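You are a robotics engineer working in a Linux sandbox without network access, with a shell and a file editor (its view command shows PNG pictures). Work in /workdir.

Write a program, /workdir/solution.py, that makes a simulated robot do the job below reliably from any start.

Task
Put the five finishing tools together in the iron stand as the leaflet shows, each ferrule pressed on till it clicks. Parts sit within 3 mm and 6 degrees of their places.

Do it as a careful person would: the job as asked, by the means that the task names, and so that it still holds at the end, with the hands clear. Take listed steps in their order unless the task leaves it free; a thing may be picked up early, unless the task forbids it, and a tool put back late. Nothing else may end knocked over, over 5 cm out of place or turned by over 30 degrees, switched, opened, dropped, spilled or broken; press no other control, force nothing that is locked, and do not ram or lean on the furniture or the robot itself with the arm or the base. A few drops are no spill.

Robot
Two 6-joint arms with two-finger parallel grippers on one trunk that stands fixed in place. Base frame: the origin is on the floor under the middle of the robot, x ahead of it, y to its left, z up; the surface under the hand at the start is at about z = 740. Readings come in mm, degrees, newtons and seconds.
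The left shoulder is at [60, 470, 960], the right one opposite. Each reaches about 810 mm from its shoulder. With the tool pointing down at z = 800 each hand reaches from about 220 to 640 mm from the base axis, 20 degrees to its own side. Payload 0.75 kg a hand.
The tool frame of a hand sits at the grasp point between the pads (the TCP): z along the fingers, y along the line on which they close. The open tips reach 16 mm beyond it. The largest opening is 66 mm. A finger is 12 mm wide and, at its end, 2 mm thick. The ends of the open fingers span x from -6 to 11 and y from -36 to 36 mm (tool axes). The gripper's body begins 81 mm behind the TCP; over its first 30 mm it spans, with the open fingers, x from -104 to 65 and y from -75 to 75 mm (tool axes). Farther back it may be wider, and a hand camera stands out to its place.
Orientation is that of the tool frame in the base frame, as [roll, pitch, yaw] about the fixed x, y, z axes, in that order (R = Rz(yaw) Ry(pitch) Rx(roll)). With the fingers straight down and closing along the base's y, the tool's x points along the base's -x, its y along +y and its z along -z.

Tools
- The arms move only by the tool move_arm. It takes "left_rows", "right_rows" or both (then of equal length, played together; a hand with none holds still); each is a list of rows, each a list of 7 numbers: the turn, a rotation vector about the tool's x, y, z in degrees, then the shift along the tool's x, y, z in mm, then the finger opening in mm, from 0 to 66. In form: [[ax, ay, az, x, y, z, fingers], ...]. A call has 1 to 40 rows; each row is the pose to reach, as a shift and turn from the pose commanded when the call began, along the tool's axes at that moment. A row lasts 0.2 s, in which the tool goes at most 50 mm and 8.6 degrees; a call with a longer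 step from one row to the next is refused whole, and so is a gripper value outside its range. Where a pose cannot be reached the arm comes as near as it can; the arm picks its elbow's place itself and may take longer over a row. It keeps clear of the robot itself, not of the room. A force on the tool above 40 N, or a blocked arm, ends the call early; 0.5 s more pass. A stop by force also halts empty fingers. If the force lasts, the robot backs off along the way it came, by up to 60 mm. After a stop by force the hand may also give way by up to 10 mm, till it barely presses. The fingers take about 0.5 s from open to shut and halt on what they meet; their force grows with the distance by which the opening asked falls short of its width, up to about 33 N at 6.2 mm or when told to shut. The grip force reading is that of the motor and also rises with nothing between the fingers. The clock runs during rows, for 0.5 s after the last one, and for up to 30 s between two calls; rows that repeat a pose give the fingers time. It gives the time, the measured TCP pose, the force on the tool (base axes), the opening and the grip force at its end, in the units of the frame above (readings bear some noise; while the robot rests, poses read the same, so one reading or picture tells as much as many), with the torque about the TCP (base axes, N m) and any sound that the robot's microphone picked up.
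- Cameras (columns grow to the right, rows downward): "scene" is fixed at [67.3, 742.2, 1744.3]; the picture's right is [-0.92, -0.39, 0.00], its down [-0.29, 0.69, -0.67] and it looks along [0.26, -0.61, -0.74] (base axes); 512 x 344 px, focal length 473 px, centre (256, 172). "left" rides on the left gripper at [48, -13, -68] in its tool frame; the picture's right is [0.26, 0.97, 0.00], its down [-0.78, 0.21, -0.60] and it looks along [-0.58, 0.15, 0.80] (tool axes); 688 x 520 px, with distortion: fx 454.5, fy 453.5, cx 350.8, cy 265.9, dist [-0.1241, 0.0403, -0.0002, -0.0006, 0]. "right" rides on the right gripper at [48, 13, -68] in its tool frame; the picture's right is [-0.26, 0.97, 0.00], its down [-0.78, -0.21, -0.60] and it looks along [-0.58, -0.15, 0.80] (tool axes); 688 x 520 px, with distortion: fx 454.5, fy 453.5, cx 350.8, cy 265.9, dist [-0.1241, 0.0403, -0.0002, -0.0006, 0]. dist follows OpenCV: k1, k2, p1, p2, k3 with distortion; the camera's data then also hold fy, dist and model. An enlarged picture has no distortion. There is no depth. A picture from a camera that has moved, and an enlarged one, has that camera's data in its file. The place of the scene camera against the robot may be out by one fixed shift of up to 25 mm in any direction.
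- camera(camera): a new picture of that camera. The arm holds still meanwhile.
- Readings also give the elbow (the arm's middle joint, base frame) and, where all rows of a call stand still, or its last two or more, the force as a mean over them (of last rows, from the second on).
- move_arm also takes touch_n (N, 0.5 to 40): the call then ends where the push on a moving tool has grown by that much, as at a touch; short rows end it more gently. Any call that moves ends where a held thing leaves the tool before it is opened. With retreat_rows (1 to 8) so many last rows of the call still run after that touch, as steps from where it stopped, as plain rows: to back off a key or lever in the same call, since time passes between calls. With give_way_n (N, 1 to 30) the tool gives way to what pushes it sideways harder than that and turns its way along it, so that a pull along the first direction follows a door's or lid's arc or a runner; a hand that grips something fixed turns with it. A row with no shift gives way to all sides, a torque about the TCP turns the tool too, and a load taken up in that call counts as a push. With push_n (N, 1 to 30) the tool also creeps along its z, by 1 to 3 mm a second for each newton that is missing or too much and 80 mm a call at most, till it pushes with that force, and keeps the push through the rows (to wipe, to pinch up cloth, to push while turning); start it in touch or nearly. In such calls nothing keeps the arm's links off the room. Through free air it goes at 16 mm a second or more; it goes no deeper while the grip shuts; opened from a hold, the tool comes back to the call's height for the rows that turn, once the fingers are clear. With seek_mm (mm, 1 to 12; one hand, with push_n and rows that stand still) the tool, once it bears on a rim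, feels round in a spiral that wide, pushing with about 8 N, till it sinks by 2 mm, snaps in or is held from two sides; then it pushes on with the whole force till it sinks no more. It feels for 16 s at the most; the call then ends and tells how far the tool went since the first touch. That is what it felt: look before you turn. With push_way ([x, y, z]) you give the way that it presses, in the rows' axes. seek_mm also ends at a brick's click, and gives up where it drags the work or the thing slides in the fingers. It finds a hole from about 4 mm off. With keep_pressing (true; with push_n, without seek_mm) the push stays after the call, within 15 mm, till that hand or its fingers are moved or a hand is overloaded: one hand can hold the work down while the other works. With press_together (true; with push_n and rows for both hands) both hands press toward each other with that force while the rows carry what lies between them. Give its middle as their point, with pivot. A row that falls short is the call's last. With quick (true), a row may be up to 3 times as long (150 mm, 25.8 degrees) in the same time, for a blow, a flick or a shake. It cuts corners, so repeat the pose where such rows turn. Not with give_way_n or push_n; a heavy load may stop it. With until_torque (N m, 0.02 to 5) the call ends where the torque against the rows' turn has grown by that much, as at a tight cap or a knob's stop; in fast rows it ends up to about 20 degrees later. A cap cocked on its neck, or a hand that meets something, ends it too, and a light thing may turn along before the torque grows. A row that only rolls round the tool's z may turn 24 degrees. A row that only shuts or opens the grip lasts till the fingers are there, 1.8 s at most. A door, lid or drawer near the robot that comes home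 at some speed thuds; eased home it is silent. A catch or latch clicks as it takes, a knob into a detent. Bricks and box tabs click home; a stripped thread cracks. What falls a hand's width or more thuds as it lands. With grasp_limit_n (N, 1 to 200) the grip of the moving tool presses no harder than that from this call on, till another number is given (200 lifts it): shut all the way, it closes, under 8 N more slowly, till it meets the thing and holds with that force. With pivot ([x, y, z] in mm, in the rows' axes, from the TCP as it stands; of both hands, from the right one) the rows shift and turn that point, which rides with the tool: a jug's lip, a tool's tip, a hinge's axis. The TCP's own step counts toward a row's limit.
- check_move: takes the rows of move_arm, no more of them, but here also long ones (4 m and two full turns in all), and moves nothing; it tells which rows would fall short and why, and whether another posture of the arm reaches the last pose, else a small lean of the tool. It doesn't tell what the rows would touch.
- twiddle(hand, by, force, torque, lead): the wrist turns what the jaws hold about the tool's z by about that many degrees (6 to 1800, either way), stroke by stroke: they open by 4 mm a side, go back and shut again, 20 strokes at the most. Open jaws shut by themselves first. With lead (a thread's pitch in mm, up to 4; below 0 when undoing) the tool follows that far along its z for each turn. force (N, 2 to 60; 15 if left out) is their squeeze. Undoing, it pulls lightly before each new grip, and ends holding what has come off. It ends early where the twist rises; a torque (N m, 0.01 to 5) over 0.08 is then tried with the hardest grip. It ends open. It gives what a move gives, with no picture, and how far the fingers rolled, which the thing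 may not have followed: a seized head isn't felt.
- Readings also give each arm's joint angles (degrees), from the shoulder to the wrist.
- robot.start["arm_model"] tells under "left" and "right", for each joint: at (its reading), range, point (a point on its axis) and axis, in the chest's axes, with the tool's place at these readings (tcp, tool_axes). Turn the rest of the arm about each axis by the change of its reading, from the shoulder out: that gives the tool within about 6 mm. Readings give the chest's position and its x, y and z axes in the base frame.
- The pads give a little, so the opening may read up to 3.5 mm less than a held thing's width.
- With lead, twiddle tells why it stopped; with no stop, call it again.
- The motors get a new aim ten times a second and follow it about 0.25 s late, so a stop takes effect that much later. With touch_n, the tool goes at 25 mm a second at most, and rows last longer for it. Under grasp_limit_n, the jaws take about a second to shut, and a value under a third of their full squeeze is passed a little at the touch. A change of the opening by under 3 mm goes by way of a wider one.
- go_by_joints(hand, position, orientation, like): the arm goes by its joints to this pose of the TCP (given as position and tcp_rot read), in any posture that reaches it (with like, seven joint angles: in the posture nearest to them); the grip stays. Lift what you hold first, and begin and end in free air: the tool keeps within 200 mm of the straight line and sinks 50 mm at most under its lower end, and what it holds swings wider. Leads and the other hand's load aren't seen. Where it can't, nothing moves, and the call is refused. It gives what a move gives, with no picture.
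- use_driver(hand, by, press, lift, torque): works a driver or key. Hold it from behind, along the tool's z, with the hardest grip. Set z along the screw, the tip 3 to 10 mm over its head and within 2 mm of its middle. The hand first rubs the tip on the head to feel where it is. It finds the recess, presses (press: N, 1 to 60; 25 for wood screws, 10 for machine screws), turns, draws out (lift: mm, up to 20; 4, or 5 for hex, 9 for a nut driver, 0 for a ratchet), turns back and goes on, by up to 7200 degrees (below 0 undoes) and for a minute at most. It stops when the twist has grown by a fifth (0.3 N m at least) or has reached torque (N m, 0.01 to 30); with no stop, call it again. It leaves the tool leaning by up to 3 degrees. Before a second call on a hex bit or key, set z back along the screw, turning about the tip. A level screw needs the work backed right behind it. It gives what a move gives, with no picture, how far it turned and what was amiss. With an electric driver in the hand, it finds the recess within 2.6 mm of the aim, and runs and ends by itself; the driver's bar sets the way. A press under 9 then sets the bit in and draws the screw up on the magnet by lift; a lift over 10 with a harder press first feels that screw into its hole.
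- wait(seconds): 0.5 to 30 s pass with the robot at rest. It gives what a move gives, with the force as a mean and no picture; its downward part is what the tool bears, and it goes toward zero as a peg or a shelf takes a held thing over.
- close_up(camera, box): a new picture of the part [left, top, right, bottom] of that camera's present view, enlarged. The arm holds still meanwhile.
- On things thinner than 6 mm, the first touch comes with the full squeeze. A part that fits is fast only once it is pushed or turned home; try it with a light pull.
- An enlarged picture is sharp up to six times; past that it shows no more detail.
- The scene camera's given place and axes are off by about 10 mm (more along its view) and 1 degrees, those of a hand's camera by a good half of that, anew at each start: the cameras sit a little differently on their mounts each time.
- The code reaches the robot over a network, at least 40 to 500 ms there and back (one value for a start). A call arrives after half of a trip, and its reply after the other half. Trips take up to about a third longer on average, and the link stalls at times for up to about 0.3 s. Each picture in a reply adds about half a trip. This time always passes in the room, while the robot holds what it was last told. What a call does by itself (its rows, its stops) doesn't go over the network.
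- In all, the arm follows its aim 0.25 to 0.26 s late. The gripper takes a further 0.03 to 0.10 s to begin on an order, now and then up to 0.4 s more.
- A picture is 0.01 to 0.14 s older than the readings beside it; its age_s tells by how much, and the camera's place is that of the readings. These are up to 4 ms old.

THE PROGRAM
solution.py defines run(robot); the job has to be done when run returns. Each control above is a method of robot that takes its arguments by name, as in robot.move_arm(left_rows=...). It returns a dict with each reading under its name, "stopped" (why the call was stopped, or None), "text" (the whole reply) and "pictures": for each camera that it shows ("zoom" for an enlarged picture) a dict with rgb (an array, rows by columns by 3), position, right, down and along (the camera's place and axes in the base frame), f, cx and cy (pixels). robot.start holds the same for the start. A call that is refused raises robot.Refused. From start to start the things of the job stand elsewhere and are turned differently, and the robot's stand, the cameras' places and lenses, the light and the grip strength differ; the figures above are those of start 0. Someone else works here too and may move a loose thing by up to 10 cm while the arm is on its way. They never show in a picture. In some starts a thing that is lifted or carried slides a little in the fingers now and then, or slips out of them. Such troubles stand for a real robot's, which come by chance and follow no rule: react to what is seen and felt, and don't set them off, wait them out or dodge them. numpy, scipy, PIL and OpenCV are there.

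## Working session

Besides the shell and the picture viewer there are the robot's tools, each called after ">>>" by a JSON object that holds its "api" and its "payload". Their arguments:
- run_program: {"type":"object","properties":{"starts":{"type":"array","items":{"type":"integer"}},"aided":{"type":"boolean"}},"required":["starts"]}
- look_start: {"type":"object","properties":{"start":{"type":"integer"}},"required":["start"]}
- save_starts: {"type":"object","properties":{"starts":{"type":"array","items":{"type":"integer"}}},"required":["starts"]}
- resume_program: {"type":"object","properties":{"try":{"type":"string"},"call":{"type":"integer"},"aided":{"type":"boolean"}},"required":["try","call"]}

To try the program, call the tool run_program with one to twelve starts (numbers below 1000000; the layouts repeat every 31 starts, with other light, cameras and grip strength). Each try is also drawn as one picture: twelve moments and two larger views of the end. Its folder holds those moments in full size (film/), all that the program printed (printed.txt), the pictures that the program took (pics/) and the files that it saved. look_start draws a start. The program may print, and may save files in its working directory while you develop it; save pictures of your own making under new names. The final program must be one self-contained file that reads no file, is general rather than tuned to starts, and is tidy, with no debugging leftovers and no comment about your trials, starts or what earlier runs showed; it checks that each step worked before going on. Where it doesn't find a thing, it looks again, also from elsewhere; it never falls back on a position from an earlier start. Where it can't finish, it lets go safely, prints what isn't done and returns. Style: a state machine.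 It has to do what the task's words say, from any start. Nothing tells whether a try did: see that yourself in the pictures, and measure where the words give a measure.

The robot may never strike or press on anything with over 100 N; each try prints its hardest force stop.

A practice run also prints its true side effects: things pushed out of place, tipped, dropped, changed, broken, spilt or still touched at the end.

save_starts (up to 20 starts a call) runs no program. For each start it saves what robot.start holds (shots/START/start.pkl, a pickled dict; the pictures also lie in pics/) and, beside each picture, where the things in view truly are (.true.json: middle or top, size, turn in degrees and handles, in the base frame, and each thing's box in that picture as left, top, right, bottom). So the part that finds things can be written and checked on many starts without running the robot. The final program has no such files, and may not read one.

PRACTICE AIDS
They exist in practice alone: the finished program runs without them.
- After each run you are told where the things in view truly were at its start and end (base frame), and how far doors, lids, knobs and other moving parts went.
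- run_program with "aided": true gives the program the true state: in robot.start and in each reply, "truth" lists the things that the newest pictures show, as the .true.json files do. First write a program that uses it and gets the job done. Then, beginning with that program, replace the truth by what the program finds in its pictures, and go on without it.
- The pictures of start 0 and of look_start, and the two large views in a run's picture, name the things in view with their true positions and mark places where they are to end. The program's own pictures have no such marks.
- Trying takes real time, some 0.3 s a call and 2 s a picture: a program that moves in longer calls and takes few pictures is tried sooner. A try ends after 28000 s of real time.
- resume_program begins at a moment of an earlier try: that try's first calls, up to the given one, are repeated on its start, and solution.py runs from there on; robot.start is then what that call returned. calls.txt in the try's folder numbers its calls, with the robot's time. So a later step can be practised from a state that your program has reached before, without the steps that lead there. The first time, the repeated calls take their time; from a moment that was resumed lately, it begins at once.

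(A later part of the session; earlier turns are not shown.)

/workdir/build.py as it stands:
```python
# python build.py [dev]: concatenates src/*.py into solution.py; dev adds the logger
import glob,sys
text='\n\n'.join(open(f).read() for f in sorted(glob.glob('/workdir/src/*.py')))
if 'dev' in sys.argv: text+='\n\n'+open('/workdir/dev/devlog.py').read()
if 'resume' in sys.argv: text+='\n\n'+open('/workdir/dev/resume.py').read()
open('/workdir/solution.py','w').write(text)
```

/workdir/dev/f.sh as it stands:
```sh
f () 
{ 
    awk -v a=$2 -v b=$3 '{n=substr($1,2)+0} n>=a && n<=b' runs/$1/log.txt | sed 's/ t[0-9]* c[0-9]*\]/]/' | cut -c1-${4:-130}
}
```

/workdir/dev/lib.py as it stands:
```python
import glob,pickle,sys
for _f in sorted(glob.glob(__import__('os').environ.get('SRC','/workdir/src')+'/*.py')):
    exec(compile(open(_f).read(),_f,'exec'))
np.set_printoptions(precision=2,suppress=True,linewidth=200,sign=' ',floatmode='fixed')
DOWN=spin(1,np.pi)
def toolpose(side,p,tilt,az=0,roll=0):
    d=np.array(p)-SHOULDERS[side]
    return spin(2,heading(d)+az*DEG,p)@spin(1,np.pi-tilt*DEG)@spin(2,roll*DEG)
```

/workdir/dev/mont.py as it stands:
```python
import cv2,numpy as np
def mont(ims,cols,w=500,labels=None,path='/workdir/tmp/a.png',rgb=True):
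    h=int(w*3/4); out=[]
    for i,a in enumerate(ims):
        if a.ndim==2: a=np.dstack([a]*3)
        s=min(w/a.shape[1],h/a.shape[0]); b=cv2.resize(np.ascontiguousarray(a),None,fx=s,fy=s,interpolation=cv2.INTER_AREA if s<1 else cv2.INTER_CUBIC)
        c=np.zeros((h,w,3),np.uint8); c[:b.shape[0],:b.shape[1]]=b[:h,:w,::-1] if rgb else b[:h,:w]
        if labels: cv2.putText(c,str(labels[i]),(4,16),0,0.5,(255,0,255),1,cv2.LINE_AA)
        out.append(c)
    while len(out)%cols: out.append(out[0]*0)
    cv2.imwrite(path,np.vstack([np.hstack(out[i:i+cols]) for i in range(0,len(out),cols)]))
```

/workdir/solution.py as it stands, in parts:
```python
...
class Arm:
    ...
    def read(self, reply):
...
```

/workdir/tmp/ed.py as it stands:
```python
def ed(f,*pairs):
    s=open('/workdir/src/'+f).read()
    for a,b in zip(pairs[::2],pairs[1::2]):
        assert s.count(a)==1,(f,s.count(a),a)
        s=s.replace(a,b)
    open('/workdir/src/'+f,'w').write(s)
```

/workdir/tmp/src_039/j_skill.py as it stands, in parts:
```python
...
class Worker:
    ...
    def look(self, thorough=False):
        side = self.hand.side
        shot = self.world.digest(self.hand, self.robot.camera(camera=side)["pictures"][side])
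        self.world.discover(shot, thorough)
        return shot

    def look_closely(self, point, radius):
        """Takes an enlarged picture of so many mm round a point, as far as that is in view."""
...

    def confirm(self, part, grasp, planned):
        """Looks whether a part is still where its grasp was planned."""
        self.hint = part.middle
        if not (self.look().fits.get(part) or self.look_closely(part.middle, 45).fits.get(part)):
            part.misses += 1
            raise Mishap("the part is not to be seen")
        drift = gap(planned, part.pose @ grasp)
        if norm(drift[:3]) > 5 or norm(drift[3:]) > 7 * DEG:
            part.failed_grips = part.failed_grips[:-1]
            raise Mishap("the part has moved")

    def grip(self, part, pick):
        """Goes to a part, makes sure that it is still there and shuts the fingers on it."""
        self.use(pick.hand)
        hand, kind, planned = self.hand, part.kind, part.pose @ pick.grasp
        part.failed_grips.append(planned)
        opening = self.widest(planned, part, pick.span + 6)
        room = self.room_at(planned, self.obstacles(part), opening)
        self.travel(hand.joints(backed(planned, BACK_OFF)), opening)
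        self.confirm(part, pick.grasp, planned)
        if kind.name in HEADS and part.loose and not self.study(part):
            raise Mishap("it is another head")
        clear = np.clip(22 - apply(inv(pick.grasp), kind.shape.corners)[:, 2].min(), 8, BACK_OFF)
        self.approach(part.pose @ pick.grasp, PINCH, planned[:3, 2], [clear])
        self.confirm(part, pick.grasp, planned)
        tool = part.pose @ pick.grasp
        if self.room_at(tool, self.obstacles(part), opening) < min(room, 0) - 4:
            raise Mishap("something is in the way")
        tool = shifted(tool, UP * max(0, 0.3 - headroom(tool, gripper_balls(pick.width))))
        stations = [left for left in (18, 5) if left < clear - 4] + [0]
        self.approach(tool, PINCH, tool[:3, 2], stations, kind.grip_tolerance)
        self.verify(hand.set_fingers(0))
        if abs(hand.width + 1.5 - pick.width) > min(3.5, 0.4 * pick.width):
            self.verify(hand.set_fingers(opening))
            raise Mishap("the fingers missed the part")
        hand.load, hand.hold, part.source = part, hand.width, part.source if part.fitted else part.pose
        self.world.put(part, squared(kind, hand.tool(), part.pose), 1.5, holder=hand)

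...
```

```bash
cd /workdir && . dev/f.sh; f 040_start182 1000 1233 125 | grep -v "steer\|lift\|ident\|WEIGH\|CHOOSE" | cut -c1-115 | awk '!/ pic/ || /star/' | sed 's/\(pic[0-9]* [a-z]* [lr]\).*\(star[^ ]*\).*/\1 \2/'
```

```text
[1004]   width 11.4
[1007]  pic209 zoom l star*:0.62/1.2
[1007]   turn cost 5.1 lean 64f cant -1 pinch at [ 0.3 -0.2 27.4]
[1007] FIT the red tool's star
[1009]  pic210 wide l star*:0.63/1.8
[1012]  pic211 zoom l star*:0.63/0.3
[1015]   dip [-0.5  0.3 -3.3]
[1015] SEAT depth 3.3
[1016]   press 5.0 went 4.6 [  1.1   0.0 -12.2   0.0  -0.3   0.2] F [-11.5   1.5   3.6]
[1017]   press 5.0 went 5.1 [ 1.2 -0.4 -7.1 -0.1 -0.3  0.2] F [-15.8   3.4   2.6]
[1018]   press 5.0 went 4.2 [ 0.9 -0.5 -2.8 -0.2 -0.3  0.1] F [-11.7   3.0   4.3]
[1019]   press 5.0 went 3.1 [ 0.2  0.3  0.3  0.2 -0.2  0.1] F [-15.7   3.5   4.8]
[1020]   press 2.5 went 0.2 [ 0.5  1.3  0.6  0.0 -0.2  0.1] F [-7.0  2.1  0.1]
[1021] RELEASE depth 20.5
[1026] CHECK 
[1027]  pic212 wide l star^:0.64/0.3
[1028]  pic213 zoom l star^:0.64/0.3
[1028]   fault the red tool's star None [ 0.3  0.5 -0.2] tilt 0.0 yaw -0.4
[1028] PICK triangle[ 396.9 -149.5  749.9] right cost 3.4 w13 lean 66f cant 0 slot
[1041]   width 11.8
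[1044]   turn cost 1.8 lean 65f cant 0 pinch at [ 0.2  1.1 29.4]
[1044] FIT the white tool's triangle
[1046]  pic218 wide r star^:0.52/0.8
[1051]   dip [-1.8 -0.0 -4.4]
[1051] SEAT depth 4.4
[1052]   press 5.0 went 4.2 [  0.2   1.2 -11.4   0.5  -0.3   0.4] F [-2.5 -2.4  4.0]
[1053]   press 5.0 went 4.3 [ 0.7  0.0 -7.1  0.2 -0.1  0.1] F [-3.1 -2.5  4.8]
[1054]   press 5.0 went 4.6 [ 0.9  0.3 -2.5  0.2 -0.0  0.1] F [-2.7 -3.2  4.0]
[1055]   press 5.0 went 2.5 [ 0.0 -0.4  0.0 -0.3  0.3  0.2] F [-3.3 -2.8  5.3]
[1056]   press 2.5 went 0.3 [ 0.8 -0.3  0.4 -0.2  0.3 -0.1] F [ 1.3  1.4 -3.1]
[1057] RELEASE depth 20.2
[1062] CHECK 
[1064]   fault the white tool's triangle None [-1.1 -0.1  0.1] tilt 0.1 yaw 0.5
[1064] PICK cross[629.6 156.7 748.1] left cost 13.7 w13 lean 129 cant 3 slot
[1084]   width 11.4
[1087]   turn cost inf lean 127 cant -0 pinch at [-0.7 -0.3 27.5]
[1087] RELAY 
[1087]   turn cost inf lean 127 cant -0 pinch at [-0.7 -0.3 27.5]
[1087]   set down [326.2  67.3 742.5]
[1090]  pic226 wide l star^:0.70/1.4
[1093]   press 4.4 went 1.1 [-0.3  2.1 -1.7  0.7 -0.4 -0.1] F [  1.7 -11.7  -0.5]
[1094]   press 3.0 went 0.5 [-0.9 -0.2 -1.3  0.1 -0.1 -0.2] F [-4.0 10.3  5.9]
[1100]  pic227 wide l star^:0.62/0.7
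[1100] PICK cross[351.4  77.6 748.3] left cost 2.7 w13 lean 65f cant 0 slot
[1111]   width 11.5
[1114]   turn cost 2.4 lean 66f cant 1 pinch at [-0.2 -0.1 28.6]
[1114] FIT the blue tool's cross
[1122]   dip [ 0.3 -0.3 -2.4]
[1122] SEAT depth 2.4
[1123]   press 5.0 went 3.1 [ -0.1   1.4 -14.5   0.2   0.6   0.5] F [-2.3  3.5  3.3]
[1124]   press 5.0 went 2.7 [ -0.3   1.1 -11.8   0.3   0.7   0.3] F [-0.1 -0.3  3.2]
[1125]   press 5.0 went 3.3 [-1.1  0.8 -8.5  0.8 -0.2  0.5] F [ 3.2 -4.1 -2.3]
[1126]   press 5.0 went 3.7 [-0.0  0.4 -4.8  0.6 -0.7  0.6] F [0.0 1.2 3.1]
[1127]   press 5.0 went 1.0 [-0.9  1.5 -3.8  0.9 -0.2  0.8] F [ 1.6 -3.3  3.1]
[1128]   press 5.0 went 1.6 [-0.5  1.4 -2.2  0.9 -0.4  0.8] F [ 0.2 -0.6  3.3]
[1129]   press 4.7 went 2.4 [-0.6 -0.5  0.2  0.6 -0.3  0.4] F [-1.3  1.9  4.4]
[1130]   press 2.5 went 0.0 [-0.6 -0.7  0.2  0.7 -0.4  0.4] F [ 1.3  0.0 -2.2]
[1131] RELEASE depth 19.7
[1136] CHECK 
[1138]   fault the blue tool's cross None [0.0 0.5 0.6] tilt 0.1 yaw 0.4
[1138] REVIEW 
[1140]  pic236 wide l star^:0.68/0.5
[1141]  pic237 zoom l star^:0.58/1.9
[1141]   fault the red tool's star turned [ 0.9  0.9 -1.4] tilt 0.5 yaw 5.9
[1141] CHECK 
[1142]  pic238 wide l star^:0.72/0.3
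[1143]  pic239 zoom l star^:0.58/0.8
[1143]   fault the red tool's star turned [ 1.3  1.1 -2.3] tilt 0.7 yaw 6.0
[1143] MEND the red tool's star
[1146]  pic240 wide l star^:0.69/1.8
[1148]  pic241 wide l star^:0.70/0.6
[1154]   width 11.8
[1155]  pic242 zoom l star*:0.43/1.4
[1161] SEAT depth 18.1
[1162]   press 4.4 went 2.8 [ 0.8  1.5  0.9 -0.6  2.0 -1.0] F [-15.1   3.7   4.9]
[1163]   press 2.5 went 1.3 [ 0.1  2.4  2.3 -0.8  2.0 -1.2] F [ 8.7 -2.7 -0.8]
[1164]   press 2.5 went 0.1 [ 0.3  2.2  2.4 -1.0  2.0 -1.1] F [ 0.8 -0.7  2.6]
[1165] RELEASE depth 22.1
[1170] CHECK 
[1171]  pic243 wide l star^:0.62/0.8
[1172]  pic244 zoom l star^:0.63/0.5
[1172]   fault the red tool's star turned [ 0.6  0.1 -0.1] tilt 0.1 yaw -3.6
[1172] MEND the red tool's star
[1174]  pic245 wide l star^:0.66/0.2
[1176]  pic246 wide l star^:0.69/0.3
[1181]   width 11.8
[1182]  pic247 zoom l star*:0.64/1.4
[1185] SEAT depth 18.2
[1186]   press 4.3 went 2.4 [ 0.0  1.2  0.6 -0.6 -1.1  0.9] F [-8.4  2.0  0.6]
[1187]   press 2.5 went -0.3 [-1.2  0.4  0.3 -1.2 -0.9  1.0] F [-6.1  1.2  1.8]
[1188] RELEASE depth 18.8
[1193] CHECK 
[1194]  pic248 wide l star^:0.70/0.6
[1195]  pic249 zoom l star^:0.63/0.7
[1195]   fault the red tool's star turned [ 1.1 -0.2 -0.9] tilt 0.1 yaw -3.3
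[1195] MEND the red tool's star
[1197]  pic250 wide l star^:0.70/0.1
[1199]  pic251 wide l star^:0.71/0.3
[1204]   width 11.6
[1205]  pic252 zoom l star*:0.48/2.1
[1206] SEAT depth 19.5
[1207]   press 3.0 went 1.5 [ 1.1  0.3  1.0 -0.6 -1.2  0.7] F [-8.8  1.8  3.0]
[1208]   press 2.5 went 0.6 [ 0.5 -0.1  1.6 -0.8 -1.1  0.7] F [-7.8  1.3 -1.8]
[1209] RELEASE depth 21.5
[1214] CHECK 
[1215]  pic253 wide l star^:0.66/0.6
[1216]  pic254 zoom l star^:0.62/0.4
[1216]   fault the red tool's star None [ 1.3 -0.1 -0.5] tilt 0.2 yaw -1.1
[1216] REVIEW 
[1218]  pic255 wide l star^:0.65/0.8
[1219]  pic256 zoom l star^:0.65/2.0
[1219]   fault the red tool's star None [ 0.6  1.4 -2.2] tilt 0.4 yaw -0.7
[1221]  pic257 wide l star^:0.70/0.3
[1222]  pic258 zoom l star^:0.77/0.3
[1222]   fault the yellow tool's ring None [ 1.3  0.0 -0.8] tilt 1.0
[1225]   fault the green tool's bar None [1.3 0.8 0.3] tilt 0.3 yaw 0.1
[1228]   fault the blue tool's cross None [-0.2  0.8  0.3] tilt 0.3 yaw 0.3
[1231]   fault the white tool's triangle None [-0.1  0.3  0.3] tilt 0.2 yaw 0.6
[1231] FINISH 
[1233] END real 40 min, rss 398 MB
```

```bash
cd /workdir && export OMP_NUM_THREADS=1; python dev/snap.py 040_start182 213 237 239 244 254 256
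```

```text
(no output)
```

View /workdir/tmp/a.png

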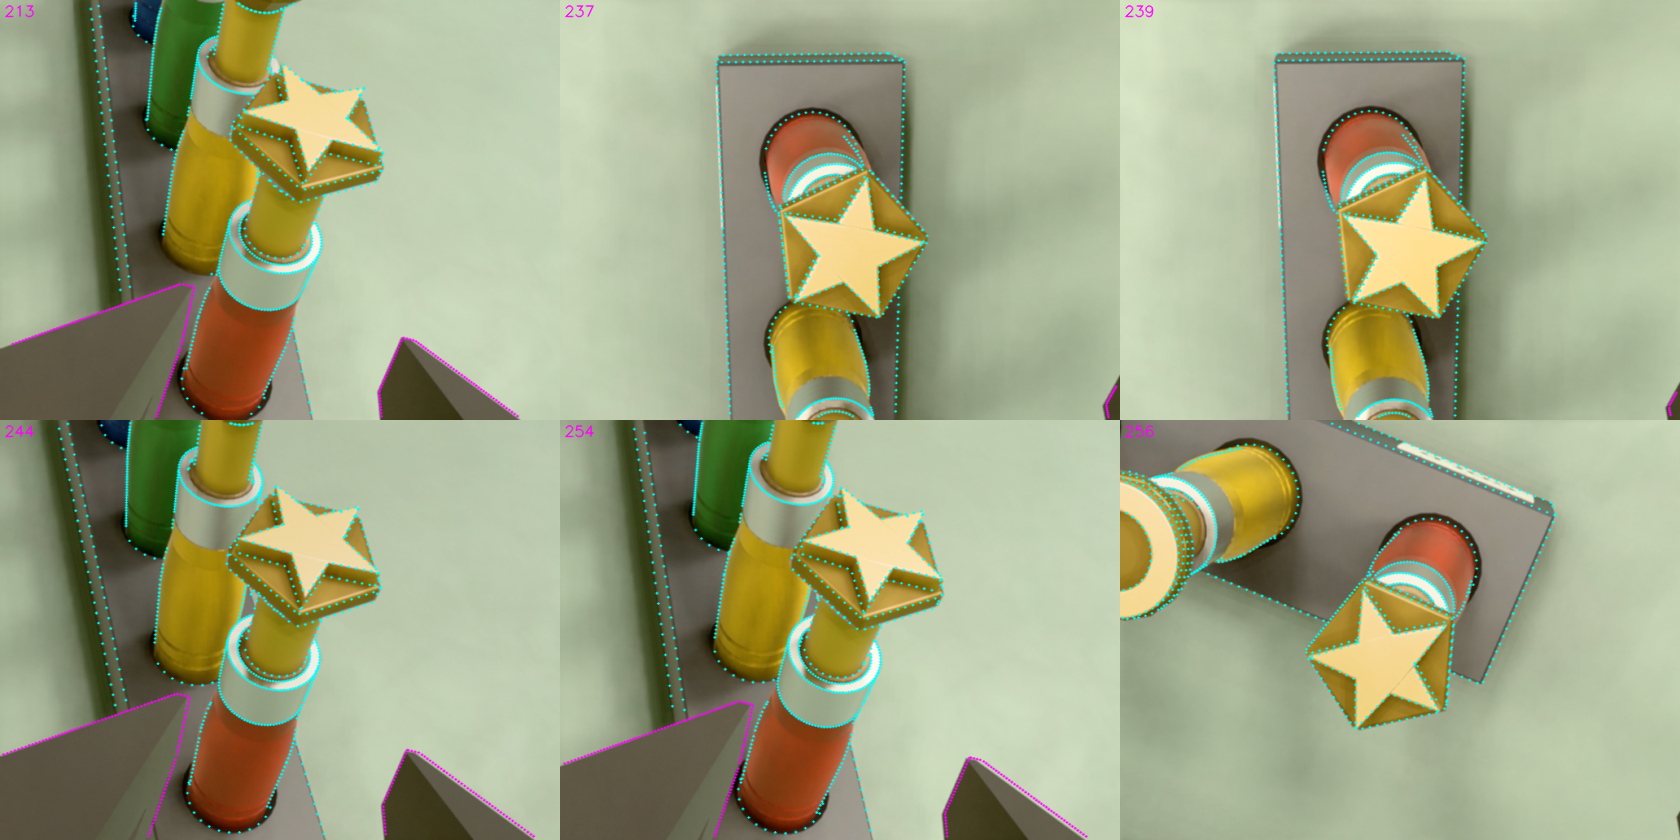

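```bash
cd /workdir && export OMP_NUM_THREADS=1; python - <<'E'
import sys; sys.path.insert(0,'tmp')
from ed import ed
ed('j_skill.py','''    def confirm(self, part, grasp, planned):
        """Looks whether a part is still where its grasp was planned."""
        self.hint = part.middle
        if not (self.look().fits.get(part) or self.look_closely(part.middle, 45).fits.get(part)):
''','''    def confirm(self, part, grasp, planned, may_hide=False):
        """Looks whether a part is still where its grasp was planned."""
        self.hint = part.middle
        seen = self.look().fits.get(part) or self.look_closely(part.middle, 45).fits.get(part)
        if not seen and (part.misses or not may_hide):
''','''        self.confirm(part, pick.grasp, planned)
        tool = part.pose @ pick.grasp
''','''        self.confirm(part, pick.grasp, planned, may_hide=len(part.failed_grips) > 1)     # it was seen just before
        tool = part.pose @ pick.grasp
''')
E
awk 'length>120' src/*.py; . dev/f.sh; f 040_start180 660 700 130 | grep -v steer; f 040_start183 505 545 130 | grep -v steer
```

```text
[660]  pic151 zoom r tria:0.65/0.0
[660]   ident triangle [ 476.9 -203.6  750.9] 4 | 9.8 9.6 8.5 9.4 19.2
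[662]  pic152 wide r tria:0.72/0.1
[667]   width 11.3
[669] MISHAP pick_up the part slipped out
[669] RECOVER 
[669]   forget triangle [ 477.7 -203.7  786.4]
[670] STOPPED stopped in row 1 (right hand): the held thing left the tool; the commanded pose is now the measured one
[672] MISHAP recover the move was stopped
[672] RECOVER 
[678]  pic153 wide r 
[678] CHOOSE 
[678] SEARCH ["the white tool's triangle"]
[680]  pic154 wide r 
[680]   new ring [ 488.6 -214.3  748.0] tilt 77
[681]  pic155 zoom r ring:0.73/0.9
[681]   ident triangle [ 489.7 -218.5  745.6] 1 | 3.6 4.3 3.8 3.9 5.2
[681] CHOOSE 
[681] PICK triangle[ 489.7 -218.5  745.6] right cost 3.0 w13 lean 66f cant 0 slot
[683]  pic156 wide r tria:0.70/0.7
[684]  pic157 zoom r tria:0.69/0.1
[684]   ident triangle [ 490.1 -218.8  745.7] 2 | 4.3 5.0 3.6 4.5 9.8
[686]  pic158 wide r tria:0.69/0.1
[691]   width 11.7
[693] WEIGH_UP 
[694]  pic159 zoom r tria*:0.65/0.7
[694]   ident triangle [ 489.8 -220.1  780.1] 3 | 3.2 4.4 3.9 1.9 13.7
[694]   turn cost 1.2 lean 65f cant -0 pinch at [ 0.8  0.4 29.8]
[694] FIT the white tool's triangle
[696]  pic160 wide r tria*:0.68/2.1 bar^:0.53/0.7 star^:0.65/0.1 cros^:0.70/0.2 ring^:0.59/0.3 ferr^:0.60/0.0
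[699]  pic161 zoom r tria*:0.65/1.4 cros^:0.72/0.1
[505]   lift [ 1.0 -0.9  1.4]
[506]  pic117 zoom l bar*:0.51/0.4 ring^:0.85/0.0
[508]   dip [ 0.0 -0.9 -0.4]
[509]   press 3.5 went -0.1 [-0.5 -0.2  0.4 -0.2 -1.3  0.8] F [-2.4  3.3  3.6]
[510]   lift [ 1.0 -1.6  3.3]
[511]  pic118 zoom l bar*:0.50/0.2 ring^:0.80/0.0
[514]   dip [-0.2  1.3 -0.2]
[515]   press 3.5 went -0.2 [-0.4  1.0 -0.0 -0.1 -1.5  0.5] F [-0.8  0.2  5.6]
[516]   lift [0.5 0.4 1.4]
[517]  pic119 zoom l bar*:0.50/0.4 ring^:0.81/0.0
[519]   dip [-0.8 -0.7 -0.8]
[520]   press 3.5 went -0.0 [-0.6 -0.5  0.8 -0.3 -1.5  0.8] F [-3.4  4.8  5.2]
[521]   lift [ 0.3 -0.2  4.1]
[522]  pic120 zoom l bar*:0.65/21.6 ring^:0.83/0.0
[522] MISHAP fit the held part has shifted
[522] RECOVER 
[524] WEIGH_UP 
[525]  pic121 zoom l bar*:0.75/1.1
[525]   ident bar [521.4  51.5 901.1] 5 | 6.9 0.3 18.6 6.2 6.9
[525]   turn cost inf lean 111f cant -5 pinch at [ 3.2  1.8 35.0]
[525] RELAY 
[525]   turn cost inf lean 111f cant -5 pinch at [ 3.2  1.8 35.0]
[525]   set down [374.4  67.1 746.5]
[527]  pic122 wide l bar*:0.66/1.1
[535]   press 4.8 went 4.8 [ 2.0  0.8  1.5 -0.1 -0.4  0.2] F [-7.9  8.8  8.2]
[541]  pic123 wide l bar:0.73/11.2
[541] CHOOSE 
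[541] PICK bar[339.7  70.9 746.8] left cost 3.5 w13 lean 71f cant 0 slot
[543]  pic124 wide l yell^:0.75/0.3 blue^:0.80/0.8 gree^:0.72/1.3 bar:0.78/0.8 ferr^:0.90/0.3 ferr^:0.74/0.0
[544]  pic125 zoom l bar:0.71/0.1
[544]   ident bar [340.2  70.3 746.4] 6 | 7.4 0.7 23.0 6.5 7.5
```

```bash
cd /workdir && python build.py dev && awk 'length>120' src/*.py | head && wc -l solution.py && python -c "import ast;ast.parse(open('solution.py').read())" && diff -r tmp/src_039 src | head -150; df -h /workdir | tail -1
```

```text
2953 solution.py
diff -r tmp/src_039/a_math.py src/a_math.py
0a1,20
> """Puts the five finishing tools together in the iron stand, in the leaflet's order: handles, ferrules, heads.
> 
> The hands' cameras find each thing by laying a model of its shape onto their pictures. One Kalman filter keeps the
> things' poses together with the errors of the arms' readings, so that a held part can be steered onto its place.
> 
> The job is the state machine in class Job, at the end of this file. Its main states are
> 
>     at first        begin -> survey -> find_stand
>     for each part   choose -> pick_up -> weigh_up -> fit -> seat -> release -> check
>     at last         review, then the hands withdraw
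> 
> and its side states are
> 
>     search          a part is missing: looks again, also from elsewhere
>     shove, relay    a part cannot be taken or fitted as it lies: pushes it free, or sets it down anew
>     doubt_stand     the stand is not seen where it was
>     mend            a fitted part sits too high or is turned
>     recover         a move was stopped, or a part has moved, slid or slipped out
> """
> 
diff -r tmp/src_039/g_fit.py src/g_fit.py
216a217
>         self.heights, self.weights = apply(inv(T), points)[:, 2], weights
232a234,239
> 
>     @property
>     def balanced(self):
>         """The agreement of a part, with its lower end counting for a good third however little of it shows."""
>         low = self.heights < self.kind.grip
>         return np.average(self.weights, weights=np.where(low, max(0.7 * (~low).sum() / (low.sum() + 2), 1), 1))
diff -r tmp/src_039/h_find.py src/h_find.py
340a341
>         score = lambda fit: fit.balanced if part.holder else fit.agreement
342,343c343,344
<             agreement = max(fit.agreement if fit and fit.telling else 0, 0.42)
<             if agreement < enough:
---
>             so_far = max(score(fit) if fit and fit.telling else 0, 0.42)
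>             if so_far < enough:
345,347c346,348
<                 fits = [shot.fit(Thing(part.kind, T), wider, 2, instead=part) for T in poses]
<                 best = best_fit(other for other in fits if other and other.telling and other.in_place)
<                 if best and best.agreement > agreement + gain:
---
>                 fits = filter(None, (shot.fit(Thing(part.kind, T), wider, 2, instead=part) for T in poses))
>                 best = max((other for other in fits if other.telling and other.in_place), key=score, default=None)
>                 if best and score(best) > so_far + gain:
diff -r tmp/src_039/i_plan.py src/i_plan.py
215c215,216
<         tools = tools[abs(self.contact(tools, part.pose)[0] + 7) < 4.5]
---
>         depths = np.concatenate([self.contact(some, part.pose)[0] for some in np.array_split(tools, 30)])
>         tools = tools[abs(depths + 7) < 4.5]
diff -r tmp/src_039/j_skill.py src/j_skill.py
178c178
<     def confirm(self, part, grasp, planned):
---
>     def confirm(self, part, grasp, planned, may_hide=False):
181c181,182
<         if not (self.look().fits.get(part) or self.look_closely(part.middle, 45).fits.get(part)):
---
>         seen = self.look().fits.get(part) or self.look_closely(part.middle, 45).fits.get(part)
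>         if not seen and (part.misses or not may_hide):
202c203
<         self.confirm(part, pick.grasp, planned)
---
>         self.confirm(part, pick.grasp, planned, may_hide=len(part.failed_grips) > 1)     # it was seen just before
/dev/vda        252G   22G   61G  27% /
```

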